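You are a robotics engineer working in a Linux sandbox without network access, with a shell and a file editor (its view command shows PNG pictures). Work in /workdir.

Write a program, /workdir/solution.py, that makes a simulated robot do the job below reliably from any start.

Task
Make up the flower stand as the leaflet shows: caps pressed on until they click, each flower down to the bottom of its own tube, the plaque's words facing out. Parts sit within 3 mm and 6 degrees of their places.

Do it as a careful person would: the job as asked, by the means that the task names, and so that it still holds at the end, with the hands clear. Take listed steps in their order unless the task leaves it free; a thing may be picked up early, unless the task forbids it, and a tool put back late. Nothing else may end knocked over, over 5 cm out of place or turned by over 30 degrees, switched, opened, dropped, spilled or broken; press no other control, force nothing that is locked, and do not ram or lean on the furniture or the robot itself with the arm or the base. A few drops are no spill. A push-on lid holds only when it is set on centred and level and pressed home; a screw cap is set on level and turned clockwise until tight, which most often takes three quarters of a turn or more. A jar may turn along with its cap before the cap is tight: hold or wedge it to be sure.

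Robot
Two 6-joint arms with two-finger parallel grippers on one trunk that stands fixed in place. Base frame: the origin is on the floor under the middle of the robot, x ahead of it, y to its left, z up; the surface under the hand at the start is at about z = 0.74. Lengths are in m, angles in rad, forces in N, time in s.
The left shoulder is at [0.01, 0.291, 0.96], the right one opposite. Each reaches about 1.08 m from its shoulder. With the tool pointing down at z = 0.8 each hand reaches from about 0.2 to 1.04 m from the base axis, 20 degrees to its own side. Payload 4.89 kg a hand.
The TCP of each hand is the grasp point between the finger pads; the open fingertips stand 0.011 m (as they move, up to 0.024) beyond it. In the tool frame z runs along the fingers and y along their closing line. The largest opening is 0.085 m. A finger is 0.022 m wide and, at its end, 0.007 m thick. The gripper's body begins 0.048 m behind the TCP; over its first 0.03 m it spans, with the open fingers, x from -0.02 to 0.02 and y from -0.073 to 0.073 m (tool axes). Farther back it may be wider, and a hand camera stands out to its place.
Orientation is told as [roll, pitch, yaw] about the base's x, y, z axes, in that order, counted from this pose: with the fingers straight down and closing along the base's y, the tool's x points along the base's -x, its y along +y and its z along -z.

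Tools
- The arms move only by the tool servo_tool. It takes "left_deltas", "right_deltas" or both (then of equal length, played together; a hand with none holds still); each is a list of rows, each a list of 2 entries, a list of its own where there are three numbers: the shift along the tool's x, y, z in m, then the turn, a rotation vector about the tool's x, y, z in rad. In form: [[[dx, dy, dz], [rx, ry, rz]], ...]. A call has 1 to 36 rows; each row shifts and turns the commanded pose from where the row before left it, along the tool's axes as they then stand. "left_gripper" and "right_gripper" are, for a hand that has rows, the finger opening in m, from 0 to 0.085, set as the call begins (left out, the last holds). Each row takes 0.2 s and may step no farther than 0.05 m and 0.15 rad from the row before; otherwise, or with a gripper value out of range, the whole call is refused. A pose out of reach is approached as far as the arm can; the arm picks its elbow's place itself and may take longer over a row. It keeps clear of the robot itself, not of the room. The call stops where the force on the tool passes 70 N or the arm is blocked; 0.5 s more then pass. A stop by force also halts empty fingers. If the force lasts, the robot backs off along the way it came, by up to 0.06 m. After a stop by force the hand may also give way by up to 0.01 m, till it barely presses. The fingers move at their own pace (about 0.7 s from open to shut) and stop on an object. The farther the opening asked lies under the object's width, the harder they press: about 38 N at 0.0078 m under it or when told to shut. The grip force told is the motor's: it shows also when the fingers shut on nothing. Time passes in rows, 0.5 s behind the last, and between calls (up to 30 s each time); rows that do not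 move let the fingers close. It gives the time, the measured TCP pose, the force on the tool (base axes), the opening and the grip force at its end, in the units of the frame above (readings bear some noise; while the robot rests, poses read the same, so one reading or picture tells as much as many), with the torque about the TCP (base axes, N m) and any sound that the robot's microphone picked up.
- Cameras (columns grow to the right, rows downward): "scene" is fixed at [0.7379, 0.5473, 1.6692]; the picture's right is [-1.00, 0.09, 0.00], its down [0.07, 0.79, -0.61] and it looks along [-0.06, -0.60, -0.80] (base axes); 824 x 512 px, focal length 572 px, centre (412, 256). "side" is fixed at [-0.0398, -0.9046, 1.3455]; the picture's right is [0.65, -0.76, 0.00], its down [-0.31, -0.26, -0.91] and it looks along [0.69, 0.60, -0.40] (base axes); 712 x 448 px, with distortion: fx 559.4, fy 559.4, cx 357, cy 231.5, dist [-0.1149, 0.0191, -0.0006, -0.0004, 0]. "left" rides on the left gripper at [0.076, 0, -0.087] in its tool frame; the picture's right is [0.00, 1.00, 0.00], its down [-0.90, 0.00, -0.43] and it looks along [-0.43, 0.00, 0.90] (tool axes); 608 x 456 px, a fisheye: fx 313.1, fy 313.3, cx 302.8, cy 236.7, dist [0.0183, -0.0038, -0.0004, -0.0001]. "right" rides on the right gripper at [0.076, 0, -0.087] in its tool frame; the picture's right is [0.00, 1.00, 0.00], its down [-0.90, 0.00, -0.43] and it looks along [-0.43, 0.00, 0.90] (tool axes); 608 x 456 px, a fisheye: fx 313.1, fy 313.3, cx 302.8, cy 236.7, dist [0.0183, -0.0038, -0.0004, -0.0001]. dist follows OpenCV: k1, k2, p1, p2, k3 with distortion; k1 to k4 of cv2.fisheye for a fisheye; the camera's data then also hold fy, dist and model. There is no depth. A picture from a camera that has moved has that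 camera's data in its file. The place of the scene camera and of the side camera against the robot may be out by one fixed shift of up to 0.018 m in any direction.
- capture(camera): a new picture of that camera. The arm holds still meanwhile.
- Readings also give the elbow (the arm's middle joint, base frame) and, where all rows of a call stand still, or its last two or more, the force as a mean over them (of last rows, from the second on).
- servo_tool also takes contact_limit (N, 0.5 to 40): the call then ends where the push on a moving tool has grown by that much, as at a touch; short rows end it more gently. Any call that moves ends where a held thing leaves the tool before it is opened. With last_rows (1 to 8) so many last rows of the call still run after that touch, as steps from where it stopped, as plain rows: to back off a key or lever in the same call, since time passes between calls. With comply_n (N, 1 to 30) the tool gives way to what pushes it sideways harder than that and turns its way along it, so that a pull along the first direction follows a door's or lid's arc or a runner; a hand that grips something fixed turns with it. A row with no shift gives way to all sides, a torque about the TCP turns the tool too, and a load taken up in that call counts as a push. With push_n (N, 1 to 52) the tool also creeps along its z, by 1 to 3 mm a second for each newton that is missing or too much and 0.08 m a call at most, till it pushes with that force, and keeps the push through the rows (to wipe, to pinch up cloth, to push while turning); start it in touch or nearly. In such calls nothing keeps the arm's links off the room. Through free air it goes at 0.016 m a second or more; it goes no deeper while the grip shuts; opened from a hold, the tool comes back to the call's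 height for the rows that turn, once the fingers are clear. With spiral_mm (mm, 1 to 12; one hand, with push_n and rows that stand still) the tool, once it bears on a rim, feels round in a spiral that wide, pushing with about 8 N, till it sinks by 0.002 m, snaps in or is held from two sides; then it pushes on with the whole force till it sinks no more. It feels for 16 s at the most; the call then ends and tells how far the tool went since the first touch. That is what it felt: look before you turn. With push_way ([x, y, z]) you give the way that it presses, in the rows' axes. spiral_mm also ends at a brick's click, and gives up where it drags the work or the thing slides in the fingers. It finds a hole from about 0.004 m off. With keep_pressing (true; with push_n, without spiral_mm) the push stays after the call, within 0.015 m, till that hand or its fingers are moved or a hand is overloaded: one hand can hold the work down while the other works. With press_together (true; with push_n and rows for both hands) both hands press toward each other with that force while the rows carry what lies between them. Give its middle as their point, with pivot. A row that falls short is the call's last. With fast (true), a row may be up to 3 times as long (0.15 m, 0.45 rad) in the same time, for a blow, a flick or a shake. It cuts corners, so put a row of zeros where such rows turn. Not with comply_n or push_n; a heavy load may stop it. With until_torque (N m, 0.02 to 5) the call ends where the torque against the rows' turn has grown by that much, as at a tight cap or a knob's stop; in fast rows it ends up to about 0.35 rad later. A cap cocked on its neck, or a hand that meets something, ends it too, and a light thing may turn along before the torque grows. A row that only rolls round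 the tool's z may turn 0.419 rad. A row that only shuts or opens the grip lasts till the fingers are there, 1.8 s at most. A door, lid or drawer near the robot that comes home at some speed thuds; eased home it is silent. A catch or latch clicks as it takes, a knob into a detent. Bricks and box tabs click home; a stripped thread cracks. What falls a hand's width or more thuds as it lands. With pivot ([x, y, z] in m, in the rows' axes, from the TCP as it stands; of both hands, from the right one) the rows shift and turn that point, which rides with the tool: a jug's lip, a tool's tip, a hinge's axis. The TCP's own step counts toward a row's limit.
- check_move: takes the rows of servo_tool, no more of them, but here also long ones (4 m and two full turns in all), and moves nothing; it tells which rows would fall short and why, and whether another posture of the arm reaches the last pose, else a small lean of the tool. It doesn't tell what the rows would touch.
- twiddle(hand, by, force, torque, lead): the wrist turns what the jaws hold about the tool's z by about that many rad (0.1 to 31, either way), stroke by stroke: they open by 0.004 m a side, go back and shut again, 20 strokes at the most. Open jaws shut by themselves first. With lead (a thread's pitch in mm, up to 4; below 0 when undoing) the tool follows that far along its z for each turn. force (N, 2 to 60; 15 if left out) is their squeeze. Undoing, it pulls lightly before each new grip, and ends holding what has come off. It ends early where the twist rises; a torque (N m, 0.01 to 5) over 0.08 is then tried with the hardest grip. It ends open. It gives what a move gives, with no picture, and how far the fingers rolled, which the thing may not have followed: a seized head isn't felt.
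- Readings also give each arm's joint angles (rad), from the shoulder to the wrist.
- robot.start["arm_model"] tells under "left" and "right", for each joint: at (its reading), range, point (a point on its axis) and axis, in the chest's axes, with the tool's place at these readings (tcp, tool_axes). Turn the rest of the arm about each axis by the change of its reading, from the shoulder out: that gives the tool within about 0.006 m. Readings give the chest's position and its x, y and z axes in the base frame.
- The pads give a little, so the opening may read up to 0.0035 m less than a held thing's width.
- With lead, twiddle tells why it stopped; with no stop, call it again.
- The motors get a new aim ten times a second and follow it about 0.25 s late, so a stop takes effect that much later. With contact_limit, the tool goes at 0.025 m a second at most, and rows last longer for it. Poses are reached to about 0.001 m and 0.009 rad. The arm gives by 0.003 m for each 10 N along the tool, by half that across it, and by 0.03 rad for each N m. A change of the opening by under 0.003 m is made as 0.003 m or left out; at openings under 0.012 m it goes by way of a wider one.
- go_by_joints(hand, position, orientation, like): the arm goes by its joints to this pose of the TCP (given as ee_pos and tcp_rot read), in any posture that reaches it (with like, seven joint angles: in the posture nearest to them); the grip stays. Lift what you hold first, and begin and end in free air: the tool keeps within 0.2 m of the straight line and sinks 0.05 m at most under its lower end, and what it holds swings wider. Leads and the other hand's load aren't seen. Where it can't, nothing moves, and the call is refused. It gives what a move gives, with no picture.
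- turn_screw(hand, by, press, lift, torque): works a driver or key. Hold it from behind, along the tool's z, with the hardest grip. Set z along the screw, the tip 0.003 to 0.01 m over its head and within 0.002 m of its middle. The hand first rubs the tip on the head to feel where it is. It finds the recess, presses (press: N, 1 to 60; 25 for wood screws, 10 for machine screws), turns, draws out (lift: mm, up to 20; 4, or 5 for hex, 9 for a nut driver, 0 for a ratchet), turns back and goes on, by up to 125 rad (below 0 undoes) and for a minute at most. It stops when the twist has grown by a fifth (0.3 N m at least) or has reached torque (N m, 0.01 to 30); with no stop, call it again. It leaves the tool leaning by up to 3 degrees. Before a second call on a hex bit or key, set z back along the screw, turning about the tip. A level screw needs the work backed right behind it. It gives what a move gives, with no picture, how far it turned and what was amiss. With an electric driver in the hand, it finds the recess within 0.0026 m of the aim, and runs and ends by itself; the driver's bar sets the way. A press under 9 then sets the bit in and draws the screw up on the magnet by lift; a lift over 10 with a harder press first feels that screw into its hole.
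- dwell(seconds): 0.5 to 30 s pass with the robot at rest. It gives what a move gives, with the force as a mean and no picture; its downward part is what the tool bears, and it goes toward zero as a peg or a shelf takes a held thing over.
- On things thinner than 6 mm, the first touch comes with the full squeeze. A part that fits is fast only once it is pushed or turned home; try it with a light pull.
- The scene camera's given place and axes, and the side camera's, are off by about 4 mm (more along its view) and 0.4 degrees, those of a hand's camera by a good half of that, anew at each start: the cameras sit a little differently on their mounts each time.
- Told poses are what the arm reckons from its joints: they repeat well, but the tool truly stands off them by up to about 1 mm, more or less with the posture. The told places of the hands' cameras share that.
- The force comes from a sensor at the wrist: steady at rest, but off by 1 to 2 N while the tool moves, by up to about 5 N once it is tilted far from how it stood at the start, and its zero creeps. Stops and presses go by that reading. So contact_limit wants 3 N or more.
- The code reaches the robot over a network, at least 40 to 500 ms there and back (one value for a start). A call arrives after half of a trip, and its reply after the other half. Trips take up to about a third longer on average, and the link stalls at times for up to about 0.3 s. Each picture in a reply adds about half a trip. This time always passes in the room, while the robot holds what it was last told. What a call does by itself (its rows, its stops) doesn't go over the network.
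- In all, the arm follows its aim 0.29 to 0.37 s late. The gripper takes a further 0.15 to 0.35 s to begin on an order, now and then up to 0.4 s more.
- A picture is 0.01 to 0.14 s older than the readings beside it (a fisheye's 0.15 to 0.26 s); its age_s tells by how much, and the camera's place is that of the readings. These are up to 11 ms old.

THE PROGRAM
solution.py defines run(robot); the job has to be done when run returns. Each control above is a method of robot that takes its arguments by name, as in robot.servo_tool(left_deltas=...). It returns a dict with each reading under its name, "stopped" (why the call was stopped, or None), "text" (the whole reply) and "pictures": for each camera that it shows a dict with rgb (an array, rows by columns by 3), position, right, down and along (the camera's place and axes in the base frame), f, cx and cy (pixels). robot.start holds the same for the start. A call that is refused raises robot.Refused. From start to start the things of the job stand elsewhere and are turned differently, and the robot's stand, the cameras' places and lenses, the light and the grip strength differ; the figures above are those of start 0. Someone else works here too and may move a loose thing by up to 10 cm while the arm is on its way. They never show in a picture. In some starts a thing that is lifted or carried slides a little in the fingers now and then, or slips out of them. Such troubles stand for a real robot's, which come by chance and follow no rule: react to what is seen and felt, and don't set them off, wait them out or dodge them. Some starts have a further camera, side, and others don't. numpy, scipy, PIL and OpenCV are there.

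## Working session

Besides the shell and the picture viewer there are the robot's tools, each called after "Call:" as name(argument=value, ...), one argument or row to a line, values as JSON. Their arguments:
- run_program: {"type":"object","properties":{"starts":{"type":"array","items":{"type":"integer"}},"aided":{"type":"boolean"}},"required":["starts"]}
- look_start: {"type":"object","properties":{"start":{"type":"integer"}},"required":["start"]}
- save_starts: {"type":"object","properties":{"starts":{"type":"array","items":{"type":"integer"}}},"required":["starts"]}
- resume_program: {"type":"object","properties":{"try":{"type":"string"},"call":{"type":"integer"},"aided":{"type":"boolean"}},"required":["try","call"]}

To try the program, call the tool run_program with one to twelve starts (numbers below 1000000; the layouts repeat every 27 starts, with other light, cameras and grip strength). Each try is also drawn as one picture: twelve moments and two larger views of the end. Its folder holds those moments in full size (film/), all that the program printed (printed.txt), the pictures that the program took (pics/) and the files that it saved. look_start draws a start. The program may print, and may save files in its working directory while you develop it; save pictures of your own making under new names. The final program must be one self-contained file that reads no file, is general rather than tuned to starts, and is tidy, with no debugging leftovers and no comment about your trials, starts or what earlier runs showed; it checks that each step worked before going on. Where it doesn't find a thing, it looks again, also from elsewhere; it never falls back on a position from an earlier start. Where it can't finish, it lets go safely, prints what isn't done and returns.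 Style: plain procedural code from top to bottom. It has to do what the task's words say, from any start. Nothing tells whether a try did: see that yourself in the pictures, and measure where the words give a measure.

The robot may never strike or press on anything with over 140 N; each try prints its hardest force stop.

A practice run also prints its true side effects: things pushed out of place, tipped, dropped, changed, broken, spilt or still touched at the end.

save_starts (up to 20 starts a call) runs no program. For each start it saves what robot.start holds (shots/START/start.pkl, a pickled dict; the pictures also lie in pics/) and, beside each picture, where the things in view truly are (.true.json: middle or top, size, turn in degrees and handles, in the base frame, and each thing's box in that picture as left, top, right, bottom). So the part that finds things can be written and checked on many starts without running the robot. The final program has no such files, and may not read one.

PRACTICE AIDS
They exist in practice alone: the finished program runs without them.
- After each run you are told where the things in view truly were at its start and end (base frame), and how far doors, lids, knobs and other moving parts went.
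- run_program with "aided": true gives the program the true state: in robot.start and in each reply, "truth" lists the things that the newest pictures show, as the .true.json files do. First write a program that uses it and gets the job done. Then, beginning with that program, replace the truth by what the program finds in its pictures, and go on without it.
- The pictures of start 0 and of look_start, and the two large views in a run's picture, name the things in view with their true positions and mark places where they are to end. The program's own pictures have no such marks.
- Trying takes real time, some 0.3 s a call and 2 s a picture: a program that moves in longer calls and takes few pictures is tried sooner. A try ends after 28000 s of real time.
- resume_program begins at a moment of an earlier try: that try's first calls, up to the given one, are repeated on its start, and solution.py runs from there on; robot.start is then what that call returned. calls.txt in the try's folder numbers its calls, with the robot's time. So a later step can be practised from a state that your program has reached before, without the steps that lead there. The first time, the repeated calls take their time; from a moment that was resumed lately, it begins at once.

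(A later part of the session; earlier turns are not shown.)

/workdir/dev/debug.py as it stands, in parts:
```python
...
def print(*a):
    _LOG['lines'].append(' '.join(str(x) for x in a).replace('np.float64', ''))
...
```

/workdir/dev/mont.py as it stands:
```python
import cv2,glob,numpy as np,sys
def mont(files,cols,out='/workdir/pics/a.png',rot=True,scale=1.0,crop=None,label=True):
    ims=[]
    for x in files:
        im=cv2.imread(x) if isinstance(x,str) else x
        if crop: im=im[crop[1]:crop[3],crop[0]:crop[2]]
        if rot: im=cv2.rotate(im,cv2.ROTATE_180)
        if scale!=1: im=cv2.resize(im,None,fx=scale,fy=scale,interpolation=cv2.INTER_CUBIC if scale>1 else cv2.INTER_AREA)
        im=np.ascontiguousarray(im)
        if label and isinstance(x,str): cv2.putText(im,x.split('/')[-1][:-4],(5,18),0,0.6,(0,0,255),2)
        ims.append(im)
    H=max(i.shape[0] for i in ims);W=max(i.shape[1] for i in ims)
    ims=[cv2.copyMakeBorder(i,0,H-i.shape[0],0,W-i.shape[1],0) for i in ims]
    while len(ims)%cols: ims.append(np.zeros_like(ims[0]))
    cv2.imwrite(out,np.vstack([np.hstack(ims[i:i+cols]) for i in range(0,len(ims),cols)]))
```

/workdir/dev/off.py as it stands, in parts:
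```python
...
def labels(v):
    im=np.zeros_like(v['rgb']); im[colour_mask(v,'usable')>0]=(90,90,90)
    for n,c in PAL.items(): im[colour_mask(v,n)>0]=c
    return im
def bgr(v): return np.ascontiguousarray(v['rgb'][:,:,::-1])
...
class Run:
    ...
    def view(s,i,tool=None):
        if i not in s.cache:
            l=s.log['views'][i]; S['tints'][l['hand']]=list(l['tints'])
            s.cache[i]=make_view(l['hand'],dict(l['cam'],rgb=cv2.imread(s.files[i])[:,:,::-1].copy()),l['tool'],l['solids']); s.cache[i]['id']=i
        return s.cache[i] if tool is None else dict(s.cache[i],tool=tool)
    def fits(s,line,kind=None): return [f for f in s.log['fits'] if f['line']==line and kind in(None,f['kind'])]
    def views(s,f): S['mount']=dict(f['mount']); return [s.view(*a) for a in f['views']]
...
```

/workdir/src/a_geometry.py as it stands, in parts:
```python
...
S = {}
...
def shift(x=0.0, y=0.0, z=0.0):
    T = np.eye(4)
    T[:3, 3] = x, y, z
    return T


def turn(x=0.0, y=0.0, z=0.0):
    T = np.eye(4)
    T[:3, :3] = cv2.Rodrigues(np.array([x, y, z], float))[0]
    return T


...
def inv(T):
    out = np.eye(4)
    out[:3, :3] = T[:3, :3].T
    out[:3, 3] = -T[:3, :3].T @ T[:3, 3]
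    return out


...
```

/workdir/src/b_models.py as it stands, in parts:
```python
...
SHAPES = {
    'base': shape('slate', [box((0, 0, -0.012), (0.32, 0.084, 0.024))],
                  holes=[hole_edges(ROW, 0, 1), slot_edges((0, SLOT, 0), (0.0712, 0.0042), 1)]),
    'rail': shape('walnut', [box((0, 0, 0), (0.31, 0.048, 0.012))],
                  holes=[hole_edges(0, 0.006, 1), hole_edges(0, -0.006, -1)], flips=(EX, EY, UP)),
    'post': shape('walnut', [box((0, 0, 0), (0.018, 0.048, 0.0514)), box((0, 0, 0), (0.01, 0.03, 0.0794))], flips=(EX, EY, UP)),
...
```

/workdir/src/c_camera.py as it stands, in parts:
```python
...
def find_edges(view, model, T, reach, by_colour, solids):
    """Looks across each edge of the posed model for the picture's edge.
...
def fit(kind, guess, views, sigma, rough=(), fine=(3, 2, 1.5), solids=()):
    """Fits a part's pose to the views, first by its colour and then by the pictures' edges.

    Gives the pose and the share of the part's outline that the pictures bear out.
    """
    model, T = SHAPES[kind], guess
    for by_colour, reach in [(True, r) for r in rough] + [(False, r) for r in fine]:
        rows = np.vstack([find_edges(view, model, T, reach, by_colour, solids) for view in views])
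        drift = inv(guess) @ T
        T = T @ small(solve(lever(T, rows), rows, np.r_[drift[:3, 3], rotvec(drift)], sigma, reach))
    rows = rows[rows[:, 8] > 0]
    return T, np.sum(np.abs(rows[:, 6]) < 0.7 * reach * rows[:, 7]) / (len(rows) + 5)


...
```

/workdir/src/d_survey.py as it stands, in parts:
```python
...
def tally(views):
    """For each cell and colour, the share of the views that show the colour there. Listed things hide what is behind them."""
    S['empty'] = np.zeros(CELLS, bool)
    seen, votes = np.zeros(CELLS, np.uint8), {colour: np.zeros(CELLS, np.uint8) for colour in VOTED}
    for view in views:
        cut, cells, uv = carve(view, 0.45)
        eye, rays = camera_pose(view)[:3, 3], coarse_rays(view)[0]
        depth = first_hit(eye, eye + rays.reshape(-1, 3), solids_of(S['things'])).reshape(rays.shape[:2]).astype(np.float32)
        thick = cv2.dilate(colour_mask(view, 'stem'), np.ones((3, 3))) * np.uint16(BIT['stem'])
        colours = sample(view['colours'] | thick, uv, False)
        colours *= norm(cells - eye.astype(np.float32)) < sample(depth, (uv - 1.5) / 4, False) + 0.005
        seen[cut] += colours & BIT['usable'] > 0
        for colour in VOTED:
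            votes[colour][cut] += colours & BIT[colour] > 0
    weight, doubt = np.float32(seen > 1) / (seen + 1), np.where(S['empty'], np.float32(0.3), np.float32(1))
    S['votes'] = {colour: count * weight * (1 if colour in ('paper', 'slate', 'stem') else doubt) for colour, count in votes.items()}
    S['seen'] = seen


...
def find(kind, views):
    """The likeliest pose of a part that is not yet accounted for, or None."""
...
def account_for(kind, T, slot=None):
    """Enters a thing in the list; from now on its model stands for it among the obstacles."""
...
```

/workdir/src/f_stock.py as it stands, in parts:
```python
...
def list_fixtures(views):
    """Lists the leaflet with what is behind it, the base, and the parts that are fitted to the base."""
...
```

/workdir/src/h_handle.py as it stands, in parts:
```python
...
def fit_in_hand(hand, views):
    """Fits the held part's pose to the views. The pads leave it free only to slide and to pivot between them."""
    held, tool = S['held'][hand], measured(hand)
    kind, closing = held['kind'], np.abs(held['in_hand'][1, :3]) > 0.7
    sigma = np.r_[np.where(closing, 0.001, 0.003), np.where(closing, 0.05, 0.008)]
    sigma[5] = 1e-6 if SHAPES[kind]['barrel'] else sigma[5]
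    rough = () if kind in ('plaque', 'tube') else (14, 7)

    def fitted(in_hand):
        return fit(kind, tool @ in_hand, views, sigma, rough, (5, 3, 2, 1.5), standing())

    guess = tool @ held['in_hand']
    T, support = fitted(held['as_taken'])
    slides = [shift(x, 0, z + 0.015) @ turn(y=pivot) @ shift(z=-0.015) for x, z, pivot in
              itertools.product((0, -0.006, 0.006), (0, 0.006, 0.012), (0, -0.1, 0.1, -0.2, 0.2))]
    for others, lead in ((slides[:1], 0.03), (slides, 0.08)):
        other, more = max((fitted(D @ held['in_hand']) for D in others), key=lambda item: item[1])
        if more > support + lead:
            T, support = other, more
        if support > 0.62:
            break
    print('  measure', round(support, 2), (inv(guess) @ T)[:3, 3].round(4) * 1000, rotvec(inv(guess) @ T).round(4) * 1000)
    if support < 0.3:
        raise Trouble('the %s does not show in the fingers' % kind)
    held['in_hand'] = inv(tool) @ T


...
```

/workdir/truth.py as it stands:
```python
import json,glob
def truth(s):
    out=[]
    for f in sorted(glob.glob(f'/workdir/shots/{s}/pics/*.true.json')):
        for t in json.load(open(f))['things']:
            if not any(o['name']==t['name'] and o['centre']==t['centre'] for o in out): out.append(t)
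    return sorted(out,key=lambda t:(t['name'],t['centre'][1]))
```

View /workdir/pics/a.png

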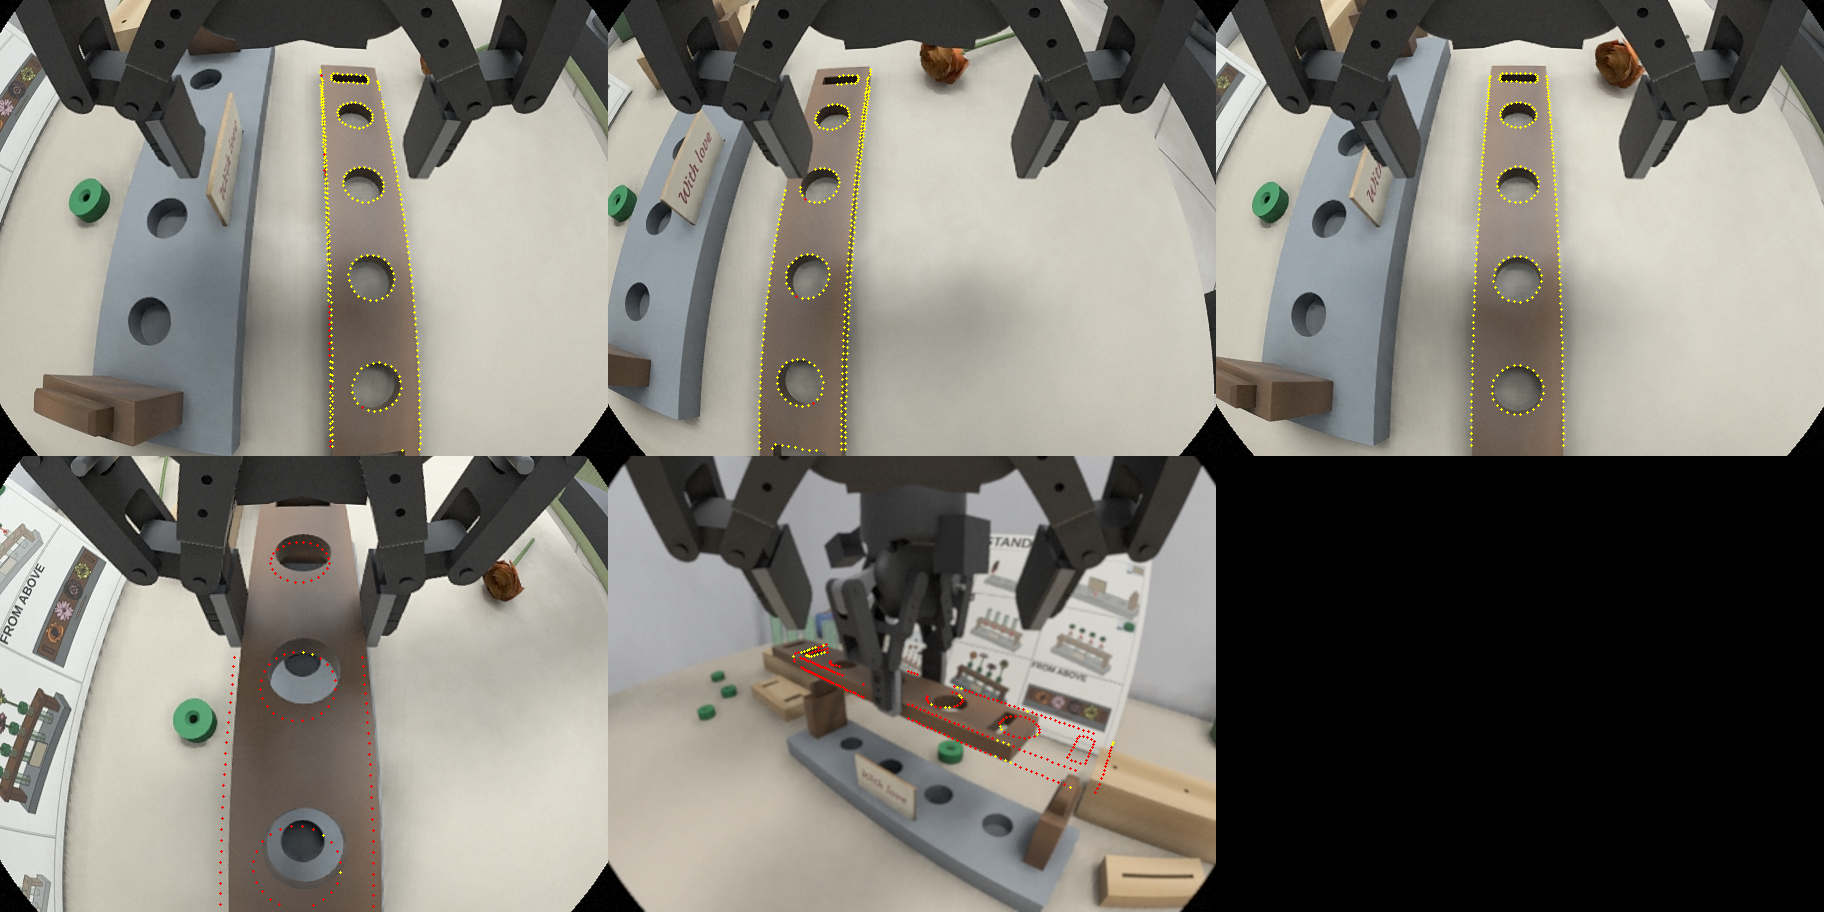

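```bash
cd /workdir && cat > /tmp/a.py <<'E'
exec(open('/workdir/dev/off.py').read())
for run in ('035_start6','035_start7','035_start3','035_start4'):
    R=Run(run); out={'base':[],'rail':[]}
    for f in R.log['fits'][::1]:
        if f['kind'] in out and (f['kind']=='rail' or len(out['base'])<45) and f['support']>0.45:
            V=R.views(f); rows=np.vstack([find_edges(v,SHAPES[f['kind']],f['T'],f['fine'][-1],False,f['solids']) for v in V])
            good=np.abs(rows[:,6])<0.7*f['fine'][-1]*rows[:,7]; w=(rows[:,3:6]@f['T'][:3,0])**2>0.5
            b=rows[:,8]>0
            out[f['kind']].append((f['line'],int(100*f['support']),int(100*(good&w).sum()/(w.sum()+5)),int(100*(good&w&b).sum()/((w&b).sum()+5)),int(w.sum())))
    for k in out: print(run,k,' '.join('%d:%d/%d/%d(%d)'%x for x in out[k][:45]))
E
python3 /tmp/a.py
cat > /tmp/b.py <<'E'
exec(open('/workdir/dev/off.py').read())
R=Run('035_start7')
for f in R.log['fits']:
    if f['kind']=='tube' and f['line'] in (0,1,2,68,70,97): print(f['line'],round(f['support'],2),(f['guess'][:3,3]*1e3).round(),(f['T'][:3,3]*1e3).round(),round(f['T'][2,2],2),[v[0] for v in f['views']])
ims=[]
for i in (0,2,4,6):
    v=R.view(i); ims+=[bgr(v),labels(v)]
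mont(ims,4)
E
python3 /tmp/b.py
```

```text
035_start6 base 0:83/87/87(529) 0:94/97/96(599) 1:99/98/98(628) 7:97/0/0(0) 7:97/91/87(54) 9:97/0/0(0) 9:97/89/85(41) 12:97/0/0(0) 12:97/87/82(51) 19:97/90/89(58) 19:75/0/0(0) 21:97/90/88(50) 21:73/0/0(0) 24:97/91/89(53) 24:71/0/0(0) 31:97/92/91(65) 31:96/87/75(34) 33:97/92/90(61) 33:95/86/75(32) 36:89/92/90(59) 36:96/86/76(32) 43:73/0/0(0) 43:97/91/88(51) 45:81/0/0(0) 45:97/91/88(51) 49:89/25/28(3) 49:88/64/69(51) 51:84/0/0(0) 51:79/54/52(41) 53:83/53/28(8) 53:80/52/50(50) 55:93/0/0(0) 55:81/50/48(51) 59:76/54/58(368) 66:88/86/77(32) 68:83/0/0(0) 68:90/80/66(20) 73:94/0/0(2) 73:93/75/70(15) 81:89/66/64(10) 81:95/77/66(22) 84:88/68/66(11) 84:94/80/72(26) 89:91/68/66(11) 89:94/83/72(26)
035_start6 rail 0:98/95/95(435) 0:57/21/29(332) 1:91/75/74(432) 39:96/92/88(121) 44:57/22/30(65) 44:57/22/30(65) 44:57/22/30(65) 44:54/12/8(69) 44:56/22/30(65) 44:56/22/30(65) 44:57/22/30(65) 44:55/10/6(69) 44:56/24/32(65) 44:57/22/30(65) 44:55/10/6(69) 44:56/22/30(65) 44:66/46/40(68) 44:66/46/40(68) 44:67/46/40(68) 44:67/46/40(68) 44:66/46/40(68) 44:66/46/40(68) 44:67/46/40(68) 44:66/46/40(68) 44:67/46/40(68) 44:66/46/40(68) 44:57/22/30(65) 44:57/37/30(80) 44:56/22/30(65) 44:55/22/30(65) 44:57/22/30(65) 44:57/36/30(80) 44:56/22/30(65) 44:56/22/30(65) 44:56/36/30(80) 44:56/22/30(65) 46:61/36/30(87) 46:61/36/30(87) 46:61/36/30(87) 46:61/36/30(87) 46:61/36/30(87) 46:62/41/31(72) 46:61/36/30(87) 46:59/36/30(87) 46:61/36/30(87)
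035_start7 base 0:77/97/96(523) 0:98/98/98(599) 1:99/99/98(630) 2:99/99/98(631) 8:97/91/87(51) 8:97/72/44(13) 10:97/88/85(40) 10:96/73/50(14) 13:97/91/87(51) 13:96/72/44(13) 20:97/91/86(51) 20:92/0/0(0) 22:97/88/85(40) 22:92/0/0(0) 25:97/91/87(51) 25:96/0/0(0) 32:96/87/76(34) 32:97/90/89(56) 34:95/86/76(31) 34:97/90/88(48) 37:96/86/76(31) 37:97/90/88(47) 44:97/85/88(76) 46:85/0/0(0) 46:96/85/88(76) 49:91/28/28(2) 49:96/86/88(74) 57:92/79/78(19) 57:90/28/28(2) 60:90/78/78(18) 60:89/25/28(3) 64:95/70/68(12) 64:94/37/28(3) 68:95/93/97(291) 70:97/92/94(213) 76:81/78/77(18) 76:94/88/82(39) 79:90/76/75(16) 79:95/86/82(39) 84:93/73/77(18) 84:95/88/82(39) 89:93/78/77(18) 89:94/88/82(39) 93:94/66/66(10) 93:96/81/79(39)
035_start7 rail 0:95/94/95(491) 1:98/96/94(344) 1:47/12/11(50) 2:97/92/92(292) 40:98/92/87(116) 45:82/68/76(83) 45:82/68/76(83) 47:81/66/72(84) 47:81/65/72(84) 50:97/83/90(90) 50:97/83/90(90) 58:92/89/89(82) 61:91/88/86(73) 77:88/81/87(124) 80:85/80/84(122) 85:87/83/87(122) 90:88/81/85(122) 104:88/78/84(137) 107:87/79/84(135) 119:85/77/81(123) 122:83/66/74(108) 129:90/79/81(48) 129:47/32/41(50) 129:48/38/51(50)
035_start3 base 0:82/79/85(567) 0:95/92/87(637) 1:99/99/98(633) 7:93/0/0(0) 7:97/91/87(52) 9:93/0/0(0) 9:97/89/85(41) 12:92/0/0(0) 12:97/89/85(52) 19:97/91/87(51) 19:96/0/0(0) 21:97/89/86(41) 21:96/0/0(0) 24:97/91/87(53) 24:96/0/0(0) 31:97/88/86(49) 31:96/87/76(34) 33:97/89/87(43) 33:95/86/76(31) 36:97/87/87(42) 36:96/86/75(31) 43:96/91/88(52) 45:86/0/0(0) 45:96/89/88(52) 48:95/28/28(2) 48:96/91/88(52) 55:94/78/78(18) 55:90/0/0(0) 58:96/68/68(11) 58:91/0/0(0) 62:94/70/70(12) 62:91/0/0(0) 70:86/77/77(17) 70:95/82/70(24) 73:85/77/77(17) 73:94/82/70(24) 78:96/77/77(17) 78:94/82/70(24) 82:95/77/77(17) 82:94/75/70(24) 89:82/71/75(16) 89:94/87/83(53) 92:80/70/73(15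) 92:95/91/83(53) 97:82/70/73(15)
035_start3 rail 0:98/94/96(369) 0:49/23/32(86) 1:98/97/96(350) 1:45/28/33(232) 39:98/94/91(129) 44:94/79/80(68) 44:94/79/80(68) 46:92/81/81(69) 46:92/81/81(69) 49:93/89/83(84) 49:95/89/83(84) 49:47/21/30(78) 56:93/91/88(74) 59:93/86/81(68) 71:88/79/88(141) 74:86/74/82(124) 79:86/73/80(128) 90:84/71/82(128) 93:83/70/82(122) 98:83/68/78(127) 109:78/68/79(106) 112:78/70/76(93) 118:86/55/50(73) 118:47/17/20(68)
035_start4 base 0:88/52/57(616) 0:98/97/96(717) 1:99/99/98(624) 7:97/91/87(52) 7:97/73/50(14) 9:97/89/86(41) 9:96/73/50(14) 12:97/91/88(53) 12:96/73/50(14) 19:94/88/80(40) 19:97/87/89(82) 21:93/83/76(32) 21:97/88/89(76) 24:94/82/66(24) 24:97/88/86(66) 31:97/90/88(50) 31:96/87/76(34) 33:97/89/87(44) 33:94/85/76(30) 36:97/87/87(43) 36:96/86/76(31) 43:90/0/0(0) 43:97/91/88(54) 45:90/0/0(0) 45:97/91/88(53) 48:92/28/28(2) 48:96/89/88(53) 55:94/79/78(19) 55:80/14/16(2) 58:94/78/78(18) 58:77/14/16(2) 62:95/72/70(13) 62:80/28/16(2) 70:93/78/77(18) 70:93/28/28(2) 73:94/78/77(18) 73:92/28/28(2) 78:95/73/77(18) 78:91/16/16(1) 83:95/78/77(18) 83:93/28/28(2) 90:94/78/76(18) 90:96/83/50(26) 93:93/72/75(17) 93:96/83/50(26)
035_start4 rail 0:97/93/93(440) 0:53/22/27(282) 1:93/90/87(366) 39:98/94/89(120) 44:83/70/65(66) 44:83/70/65(66) 46:86/73/70(67) 46:86/73/70(67) 49:92/89/85(77) 49:91/90/85(77) 56:92/92/88(73) 59:94/89/86(70) 71:93/83/87(92) 74:93/81/89(94) 79:92/87/90(88) 91:89/71/85(111) 94:89/67/83(112) 108:83/78/87(113) 111:81/72/78(94) 119:89/60/61(53) 119:45/30/22(48)
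0 0.59 [723. 320. 806.] [722. 318. 807.] 1.0 [6, 4, 2, 8, 0]
0 0.59 [723. 320. 798.] [722. 318. 807.] 1.0 [6, 4, 2, 8, 0]
0 0.16 [ 511. -607.  752.] [ 511. -606.  745.] -0.03 [3, 1, 9, 11]
0 0.65 [722. 320. 828.] [722. 320. 837.] -1.0 [6, 4, 2, 8, 9]
0 0.25 [ 497. -582.  856.] [ 498. -579.  856.] -0.91 [3, 1, 11]
0 0.66 [732. 378. 806.] [731. 378. 807.] 1.0 [4, 2, 6, 8, 0]
0 0.63 [753. 499. 798.] [751. 496. 807.] 1.0 [4, 2, 6, 0, 8]
0 0.16 [ 512. -607.  752.] [ 511. -606.  744.] -0.03 [3, 1, 9, 11]
0 0.27 [ 859. -573.  884.] [ 858. -573.  882.] 0.64 [5, 3, 7, 9]
0 0.31 [ 465. -606.  744.] [ 464. -613.  746.] -0.94 [3, 1, 9, 11]
0 0.63 [753. 499. 806.] [751. 496. 807.] 1.0 [4, 2, 6, 0, 8]
0 0.02 [ 640. -602.  798.] [ 642. -601.  797.] 1.0 [3, 1, 9, 11]
0 0.16 [ 512. -607.  752.] [ 510. -606.  744.] -0.03 [3, 1, 9, 11]
0 0.26 [ 474. -600.  780.] [ 472. -602.  782.] 0.93 [3, 1, 9, 11]
0 0.27 [ 469. -604.  762.] [ 467. -608.  763.] 0.93 [3, 1, 9, 11]
0 0.7 [741. 437. 806.] [741. 437. 808.] 1.0 [4, 2, 6, 8, 0]
0 0.02 [ 639. -602.  798.] [ 639. -601.  797.] 1.0 [3, 1, 9, 11]
0 0.16 [ 511. -607.  752.] [ 511. -606.  745.] -0.03 [3, 1, 9, 11]
0 0.15 [ 758. -561.  962.] [ 763. -562.  970.] -0.61 [5, 3]
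0 0.26 [ 472. -601.  773.] [ 470. -605.  775.] 0.93 [3, 1, 9, 11]
1 0.66 [723. 320. 806.] [722. 318. 807.] 1.0 [13, 16, 6, 4, 2]
1 0.66 [723. 320. 798.] [722. 318. 807.] 1.0 [13, 16, 6, 4, 2]
1 0.17 [ 511. -607.  752.] [ 510. -606.  745.] -0.04 [3, 1, 9, 11]
1 0.56 [755. 496. 806.] [753. 499. 807.] 1.0 [4, 2, 6, 13, 8]
1 0.02 [ 632. -604.  798.] [ 635. -604.  797.] 1.0 [3, 1, 9, 11]
1 0.17 [ 511. -607.  752.] [ 510. -605.  745.] -0.02 [3, 1, 9, 11]
1 0.04 [1003. -674.  703.] [1001. -678.  705.] -0.99 [5, 3, 7, 8, 10]
1 0.02 [ 878. -610.  866.] [ 883. -609.  869.] -0.34 [5, 3, 7, 9]
1 0.03 [ 624. -601.  806.] [ 623. -599.  806.] 1.0 [3, 1, 9, 11]
1 0.62 [733. 379. 798.] [732. 378. 807.] 1.0 [4, 13, 2, 6, 16]
1 0.17 [ 511. -607.  752.] [ 510. -605.  745.] -0.03 [3, 1, 9, 11]
1 0.3 [ 508. -610.  719.] [ 507. -611.  724.] -0.02 [3, 1, 9, 11]
1 0.27 [ 905. -583.  847.] [ 903. -583.  847.] 0.68 [5, 3, 7, 10]
1 0.03 [ 626. -601.  806.] [ 627. -598.  804.] 1.0 [3, 1, 9, 11]
1 0.02 [ 632. -604.  798.] [ 635. -604.  797.] 1.0 [3, 1, 9, 11]
1 0.17 [ 511. -607.  752.] [ 510. -605.  745.] -0.02 [3, 1, 9, 11]
1 0.23 [ 950. -594.  808.] [ 946. -596.  804.] 0.64 [5, 3, 7]
1 0.02 [ 881. -614.  856.] [ 888. -614.  861.] -0.48 [5, 3, 7, 9, 10]
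2 0.5 [755. 499. 806.] [752. 499. 807.] 1.0 [33, 4, 2, 6, 13]
2 0.48 [754. 499. 798.] [752. 499. 807.] 1.0 [33, 4, 2, 6, 13]
2 0.23 [ 937. -612.  752.] [ 945. -610.  733.] 0.0 [22, 23, 5, 3, 7]
2 0.11 [ 501. -576.  872.] [ 501. -574.  871.] -0.91 [3, 1, 11, 26, 30]
2 0.23 [ 914. -626.  876.] [ 909. -625.  881.] 0.76 [22, 23, 5, 7, 10]
2 0.02 [ 624. -601.  806.] [ 623. -600.  806.] 1.0 [3, 1, 9, 11, 32]
2 0.07 [ 901. -608.  798.] [ 909. -604.  792.] 1.0 [22, 23, 5, 3, 7]
2 0.22 [ 937. -612.  752.] [ 945. -610.  734.] 0.01 [22, 23, 5, 3, 7]
2 0.08 [ 752. -611.  706.] [ 753. -618.  709.] 0.79 [22, 5, 3, 1, 7]
2 0.11 [ 500. -575.  872.] [ 500. -574.  871.] -0.92 [3, 1, 11, 26, 30]
68 0.6 [724. 315. 806.] [725. 314. 808.] 1.0 [85, 83, 87, 81, 89]
68 0.59 [725. 315. 798.] [723. 312. 807.] 1.0 [85, 83, 87, 81, 89]
68 0.31 [ 973. -611.  752.] [ 980. -607.  741.] -0.02 [84, 82, 86, 87]
68 0.65 [724. 315. 826.] [723. 313. 839.] -1.0 [85, 83, 87, 81, 88]
68 0.02 [ 884. -611.  861.] [ 886. -614.  864.] -0.38 [84, 82, 86, 88]
68 0.03 [ 628. -598.  806.] [ 627. -599.  806.] 1.0 [82, 80, 88, 90]
68 0.15 [ 631. -599.  798.] [ 635. -597.  798.] 0.95 [82, 80, 88, 90]
68 0.19 [ 679. -604.  752.] [ 678. -604.  749.] -0.03 [84, 82, 80, 86, 88]
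68 0.14 [ 879. -603.  866.] [ 880. -603.  869.] 0.52 [84, 82, 86, 88]
68 0.27 [ 953. -594.  808.] [ 959. -593.  815.] 0.52 [84, 82, 86]
70 0.61 [725. 316. 806.] [724. 314. 806.] 1.0 [102, 104, 103, 100, 85]
70 0.52 [724. 316. 798.] [724. 314. 799.] 1.0 [102, 104, 103, 100, 85]
70 0.1 [ 820. -611.  752.] [ 822. -610.  736.] 0.12 [95, 96, 84, 82, 86]
70 0.56 [724. 314. 806.] [724. 314. 806.] -1.0 [102, 104, 103, 100, 85]
70 0.56 [723. 314. 817.] [724. 314. 816.] -1.0 [102, 104, 103, 100, 85]
70 0.03 [ 628. -598.  806.] [ 627. -598.  805.] 1.0 [82, 80, 88, 90, 105]
70 0.11 [ 631. -599.  798.] [ 635. -597.  798.] 0.95 [82, 80, 88, 90, 105]
70 0.1 [ 820. -611.  752.] [ 822. -610.  736.] 0.12 [95, 96, 84, 82, 86]
70 0.13 [ 876. -610.  704.] [ 874. -610.  704.] -0.92 [95, 96, 94, 84, 82]
70 0.19 [1004. -704.  775.] [1002. -707.  776.] 0.77 [95, 96, 84, 86, 98]
97 0.58 [734. 371. 806.] [734. 372. 808.] 1.0 [124, 126, 122, 128, 120]
97 0.6 [749. 423. 798.] [747. 426. 806.] 0.99 [124, 122, 126, 128, 120]
97 0.19 [ 679. -604.  752.] [ 676. -604.  750.] -0.07 [125, 123, 121, 127, 129]
97 0.23 [ 970. -599.  793.] [ 968. -600.  792.] 0.6 [125, 123, 127]
97 0.06 [ 830. -824.  902.] [ 830. -823.  901.] 0.3 [125, 123, 131]
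97 0.6 [747. 423. 806.] [747. 426. 806.] 0.99 [124, 122, 126, 128, 120]
97 0.59 [749. 423. 798.] [747. 426. 806.] 0.99 [124, 122, 126, 128, 120]
97 0.19 [ 677. -604.  752.] [ 674. -604.  751.] -0.05 [125, 123, 121, 127, 129]
97 0.11 [ 663. -609.  691.] [ 659. -620.  698.] 0.76 [125, 123, 121, 127, 129]
97 0.24 [ 500. -576.  871.] [ 500. -574.  870.] -0.92 [123, 121, 131]
```

View /workdir/pics/a.png

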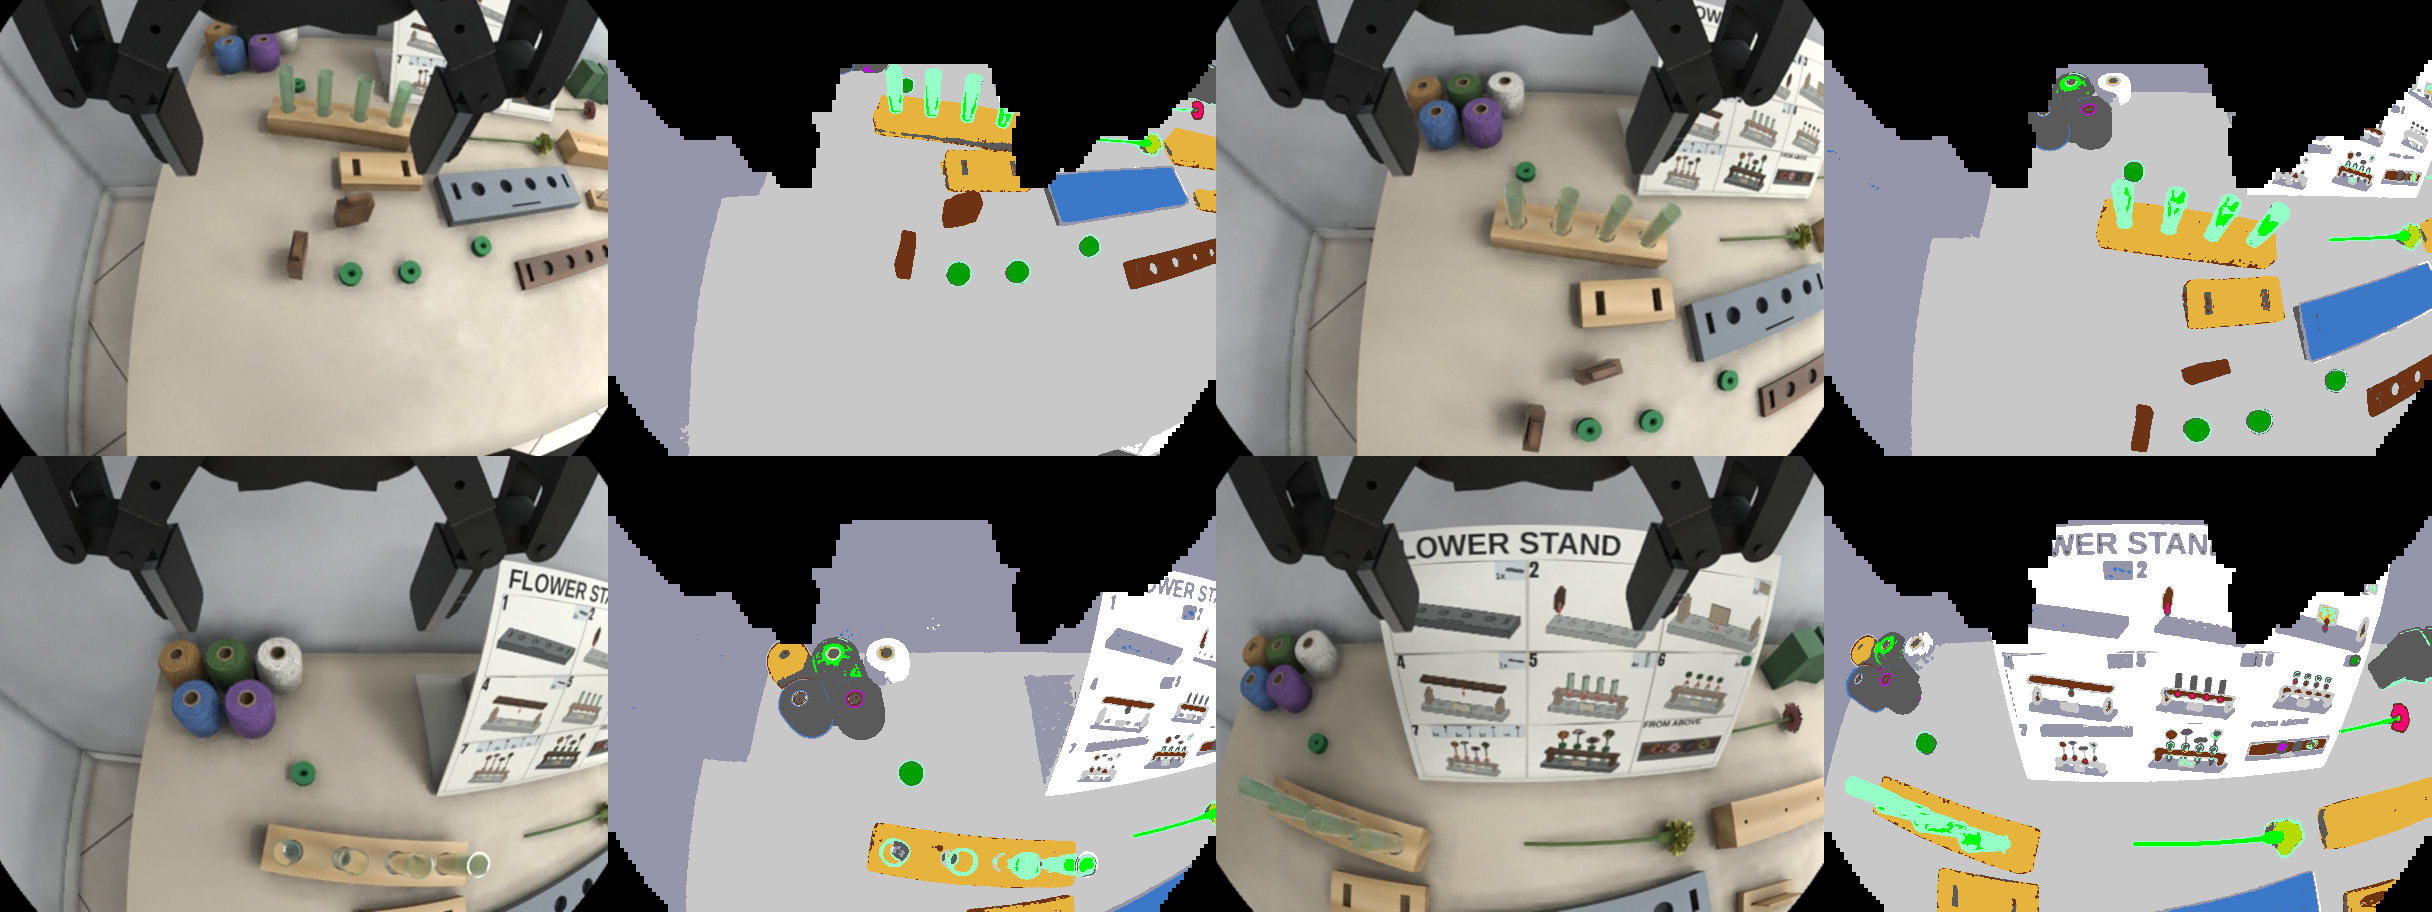

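```bash
cd /workdir && cat dev/t_stock.py; cat > /tmp/b.py <<'E'
exec(open('/workdir/dev/off.py').read())
R=Run('035_start7')
V=[R.view(i) for i in range(18)]
S['things']=[]
t=time.time(); list_fixtures(V); print(time.time()-t)
ims=[]
def pic(v): return cv2.cvtColor(cv2.resize(np.uint8(255*v.max(2).clip(0,1))[::-1,::-1],None,fx=2,fy=2,interpolation=0),cv2.COLOR_GRAY2BGR)
for c in ('glass','walnut','stem'):
    v=S['votes'][c]; ims.append(pic(v))
    t=time.time(); S['votes'][c]=v-ndimage.grey_opening(v,(9,9,9)); print(time.time()-t); ims.append(pic(S['votes'][c]))
mont(ims+[bgr(V[3]),labels(V[3])],2)
S['dbg']=[]
for k in range(4):
    T=find('tube',V)
    if T is not None: account_for('tube',T)
for d in S['dbg']: print(d[:4],d[4][:3,3])
E
python3 /tmp/b.py
```

```text
exec(open('/workdir/dev/off.py').read())
NAME={'rail':'rail','post':'post','plaque':'plaque','tube':'tube','cap':'cap'}
def compare(s):
    out=[]
    for t in truth(s):
        k=t['name'].split()[-1]
        c=[apply(x['T'],(0,0,FLOWERS[k][2]/2 if k in FLOWERS else -.012 if k=='base' else 0)) for x in S['things'] if x['kind']==k]
        e=min([norm(p-t['centre']) for p in c],default=9)*1000
        if e>4.5: out.append('%s %.0f'%(k,e))
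    return out
if __name__=='__main__':
  for run in sys.argv[1:]:
    s=int(run.split('start')[1])%27; V=logviews('runs/'+run); S.update(things=[],done=[]); t=time.time()
    take_stock(V); calibrate(V,base_pose()); S['dbg']=[]; t=time.time(); take_stock(V)
    print(run,compare(s),'%.0fs'%(time.time()-t),' '.join('%s%s:%.2f*%.2f'%(k[:4],'~'*a,sc,su) for k,a,sc,su,T in S['dbg'] if a))
2.5644407272338867
0.06415843963623047
0.06317377090454102
0.06470370292663574
('tube', False, 0.47, np.float64(0.66)) [0.72 0.32 0.81]
('tube', False, 0.44, np.float64(0.67)) [0.72 0.32 0.81]
('tube', False, 0.43, np.float64(0.02)) [ 0.95 -0.9   0.76]
('tube', False, 0.38, np.float64(0.64)) [0.73 0.38 0.81]
('tube', False, 0.36, np.float64(0.63)) [0.73 0.38 0.81]
('tube', False, 0.25, np.float64(0.19)) [ 0.64 -0.61  0.75]
('tube', True, 0.51, np.float64(0.12)) [ 0.63 -0.62  0.68]
('tube', True, 0.52, np.float64(0.22)) [ 0.63 -0.63  0.71]
('tube', False, 0.38, np.float64(0.55)) [0.75 0.5  0.81]
('tube', False, 0.36, np.float64(0.47)) [0.75 0.5  0.81]
('tube', False, 0.25, np.float64(0.19)) [ 0.64 -0.61  0.75]
('tube', True, 0.53, np.float64(0.07)) [ 0.64 -0.61  0.7 ]
('tube', True, 0.52, np.float64(0.1)) [ 0.64 -0.61  0.7 ]
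('tube', False, 0.35, np.float64(0.64)) [0.74 0.44 0.81]
('tube', False, 0.32, np.float64(0.63)) [0.74 0.44 0.81]
('tube', False, 0.43, np.float64(0.0)) [ 0.95 -0.9   0.75]
('tube', True, 0.52, np.float64(0.24)) [ 0.63 -0.63  0.69]
('tube', True, 0.52, np.float64(0.09)) [ 0.64 -0.61  0.7 ]
```

View /workdir/pics/a.png

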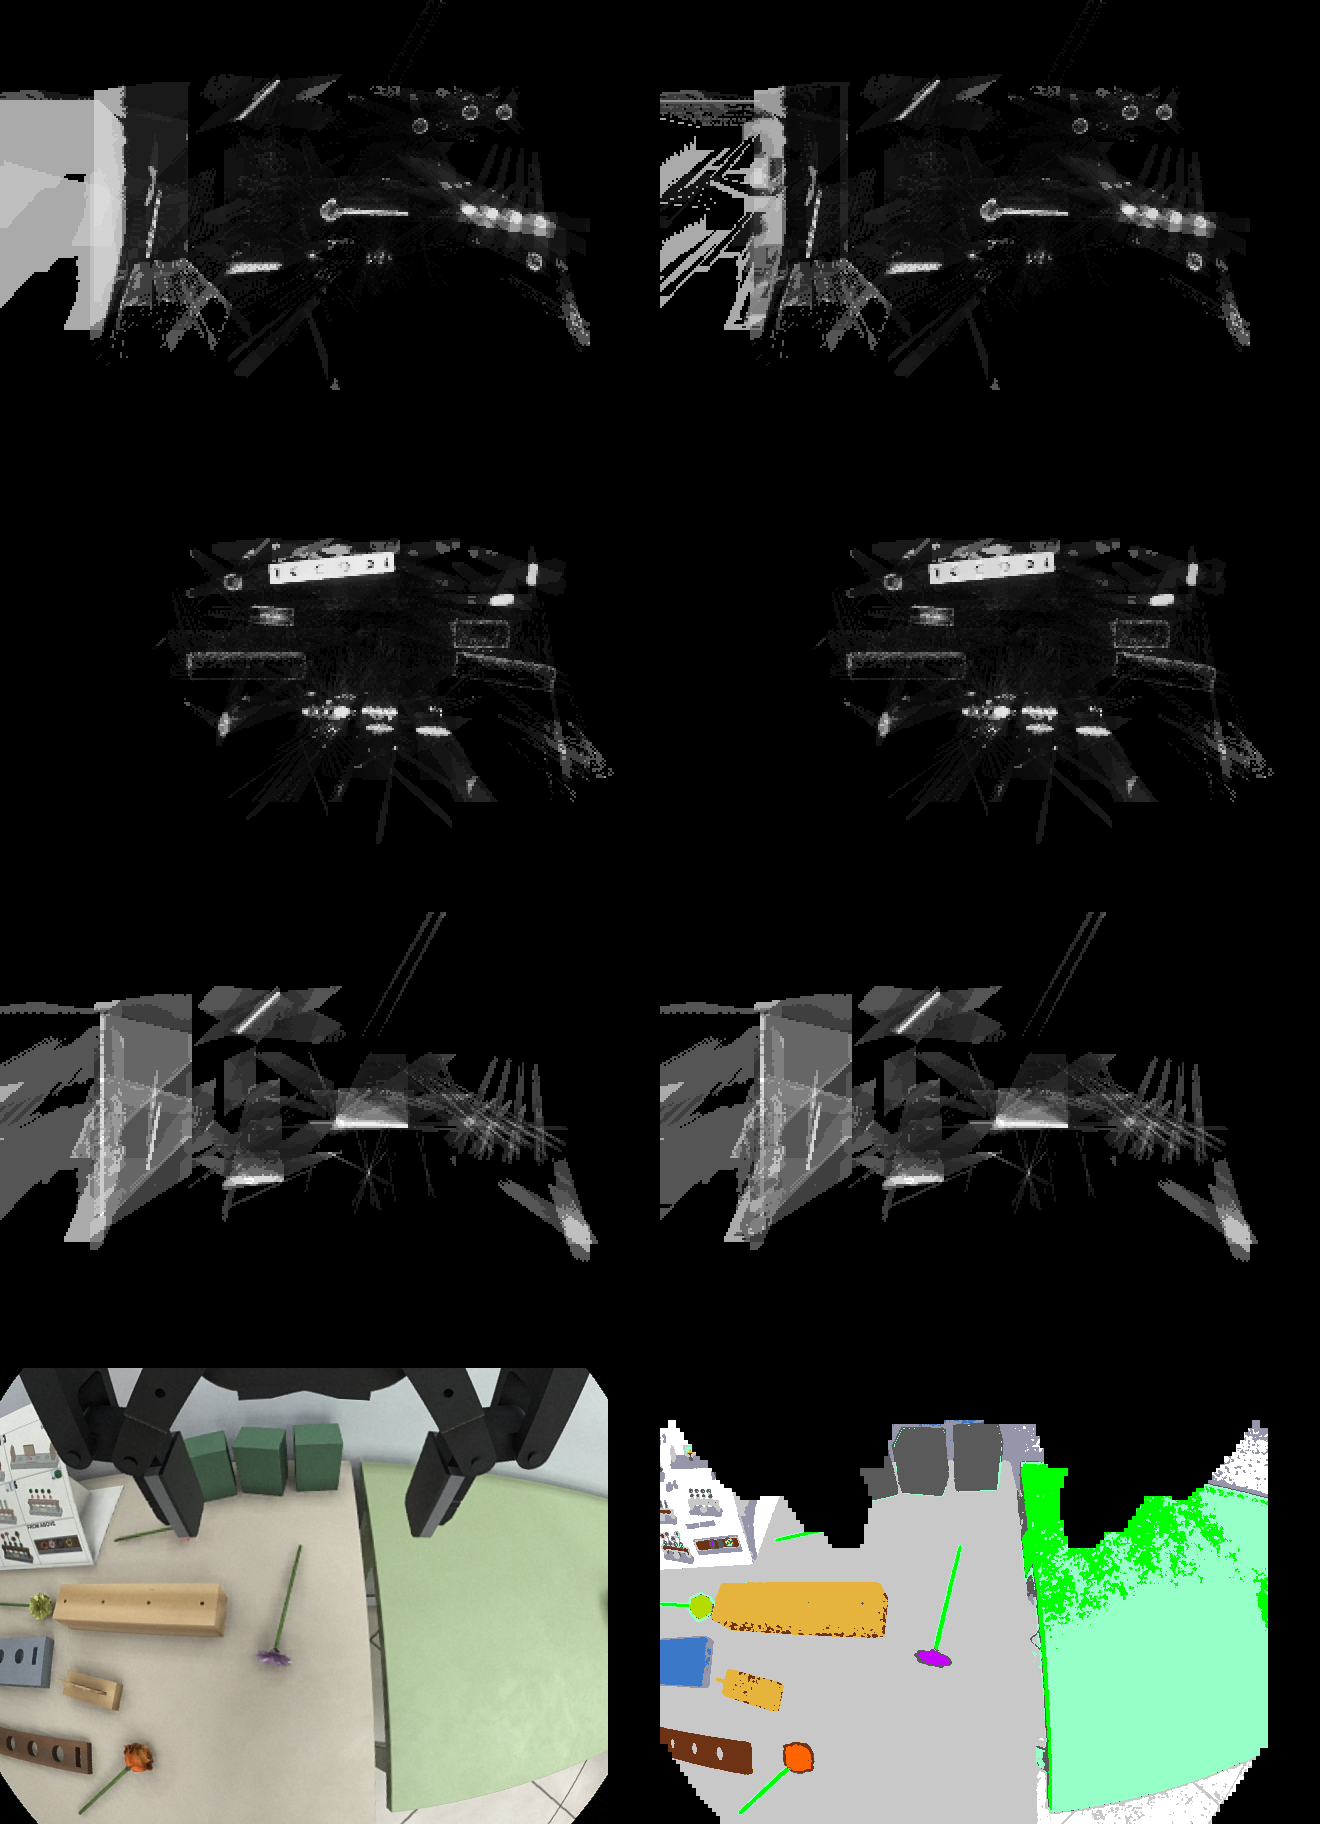

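```bash
cd /workdir && python3 - <<'E'
import re
def sub(f,a,b):
    s=open(f).read(); assert s.count(a)==1,(f,a,s.count(a)); open(f,'w').write(s.replace(a,b))
sub('src/c_camera.py',"""    rows = rows[rows[:, 8] > 0]
    return T, np.sum(np.abs(rows[:, 6]) < 0.7 * reach * rows[:, 7]) / (len(rows) + 5)
""","""    met = np.abs(rows[:, 6]) < 0.7 * reach * rows[:, 7]
    support = met[rows[:, 8] > 0].sum() / (rows[:, 8].sum() + 5)
    if kind in ('base', 'rail'):  # only ends and holes tell where a long part is along its length
        crosswise = met[np.abs(rows[:, 3:6] @ T[:3, 0]) > 0.7]
        support = (support + (crosswise.sum() + 5 * support) / (len(crosswise) + 5)) / 2
    return T, support
""")
sub('src/d_survey.py',"""    S['seen'] = seen
""","""    broad = ndimage.maximum_filter(ndimage.minimum_filter(S['votes']['glass'], 9), 31)  # green furniture is no tube
    S['votes']['glass'] = np.maximum(S['votes']['glass'] - broad, 0)
    S['seen'] = seen
""")
sub('src/h_handle.py',"""    slides = [shift(x, 0, z + 0.015) @ turn(y=pivot) @ shift(z=-0.015) for x, z, pivot in
              itertools.product((0, -0.006, 0.006), (0, 0.006, 0.012), (0, -0.1, 0.1, -0.2, 0.2))]
    for others, lead in ((slides[:1], 0.03), (slides, 0.08)):
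        other, more = max((fitted(D @ held['in_hand']) for D in others), key=lambda item: item[1])
        if more > support + lead:
            T, support = other, more
        if support > 0.62:
            break
""","""    if kind == 'rail':
        spans, enough = (np.arange(-0.104, 0.11, 0.008), (0,), (0, -0.1, 0.1)), 0.72
    else:
        spans, enough = ((0, -0.006, 0.006), (0, 0.006, 0.012), (0, -0.1, 0.1, -0.2, 0.2)), 0.62
    slides = [shift(z=z + 0.015) @ turn(y=pivot) @ shift(x, 0, -0.015) for x, z, pivot in itertools.product(*spans)]
    for others, lead in (([np.eye(4)], 0.03), (slides, 0.08)):
        other, more = max((fitted(D @ held['in_hand']) for D in others), key=lambda item: item[1])
        if more > support + lead:
            T, support = other, more
        if support > enough:
            break
""")
E
cat > /tmp/b.py <<'E'
exec(open('/workdir/dev/off.py').read())
R=Run('035_start7')
V=[R.view(i) for i in range(18)]
S['things']=[]
list_fixtures(V)
S['dbg']=[]
for k in range(4):
    T=find('tube',V)
    if T is not None: account_for('tube',T)
for d in S['dbg']: print(d[:4],d[4][:3,3])
R=Run('035_start6'); f=R.fits(44,'rail')[0]; V=R.views(f)
t=time.time()
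res=[(fit('rail',f['guess']@shift(x),V,f['sigma'],f['rough'],f['fine'],f['solids'])) for x in np.arange(-0.104,0.11,0.008)]
print(time.time()-t,[(round(1e3*(inv(f['guess'])@T)[0,3]),round(float(s),2)) for T,s in res])
E
python3 /tmp/b.py; ls runs | grep -E '^0(07|10)' | tr '\n' ' '
```

```text
('tube', False, 0.42, np.float64(0.66)) [0.72 0.32 0.81]
('tube', False, 0.4, np.float64(0.67)) [0.72 0.32 0.81]
('tube', False, 0.21, np.float64(0.44)) [ 0.88 -0.22  0.76]
('tube', True, 0.45, np.float64(0.64)) [0.72 0.32 0.84]
('tube', True, 0.45, np.float64(0.64)) [0.72 0.32 0.84]
('tube', False, 0.37, np.float64(0.64)) [0.73 0.38 0.81]
('tube', False, 0.34, np.float64(0.44)) [0.75 0.5  0.81]
('tube', False, 0.21, np.float64(0.44)) [ 0.88 -0.22  0.76]
('tube', True, 0.43, np.float64(0.29)) [0.76 0.5  0.81]
('tube', True, 0.42, np.float64(0.62)) [0.75 0.5  0.84]
('tube', False, 0.36, np.float64(0.55)) [0.75 0.5  0.81]
('tube', False, 0.34, np.float64(0.44)) [0.75 0.5  0.81]
('tube', False, 0.21, np.float64(0.46)) [ 0.88 -0.22  0.76]
('tube', True, 0.43, np.float64(0.32)) [0.76 0.5  0.81]
('tube', True, 0.43, np.float64(0.43)) [0.75 0.5  0.81]
('tube', False, 0.34, np.float64(0.64)) [0.74 0.44 0.81]
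('tube', False, 0.31, np.float64(0.64)) [0.74 0.44 0.81]
('tube', False, 0.21, np.float64(0.44)) [ 0.88 -0.22  0.76]
('tube', True, 0.39, np.float64(0.21)) [0.75 0.43 0.8 ]
('tube', True, 0.39, np.float64(0.24)) [0.75 0.43 0.8 ]
1.394406795501709 [(-98, 0.38), (-95, 0.36), (-82, 0.37), (-80, 0.44), (-72, 0.37), (-56, 0.87), (-56, 0.88), (-56, 0.88), (-45, 0.42), (-32, 0.37), (-27, 0.35), (-18, 0.34), (-6, 0.49), (-6, 0.49), (6, 0.6), (17, 0.36), (24, 0.29), (33, 0.32), (40, 0.26), (47, 0.29), (56, 0.27), (63, 0.24), (69, 0.4), (80, 0.24), (88, 0.2), (95, 0.23), (102, 0.2)]
007_start0 007_start11 010_start14 010_start16 010_start17 010_start20 010_start24 010_start25 010_start26 010_start27 010_start5 010_start9 
```

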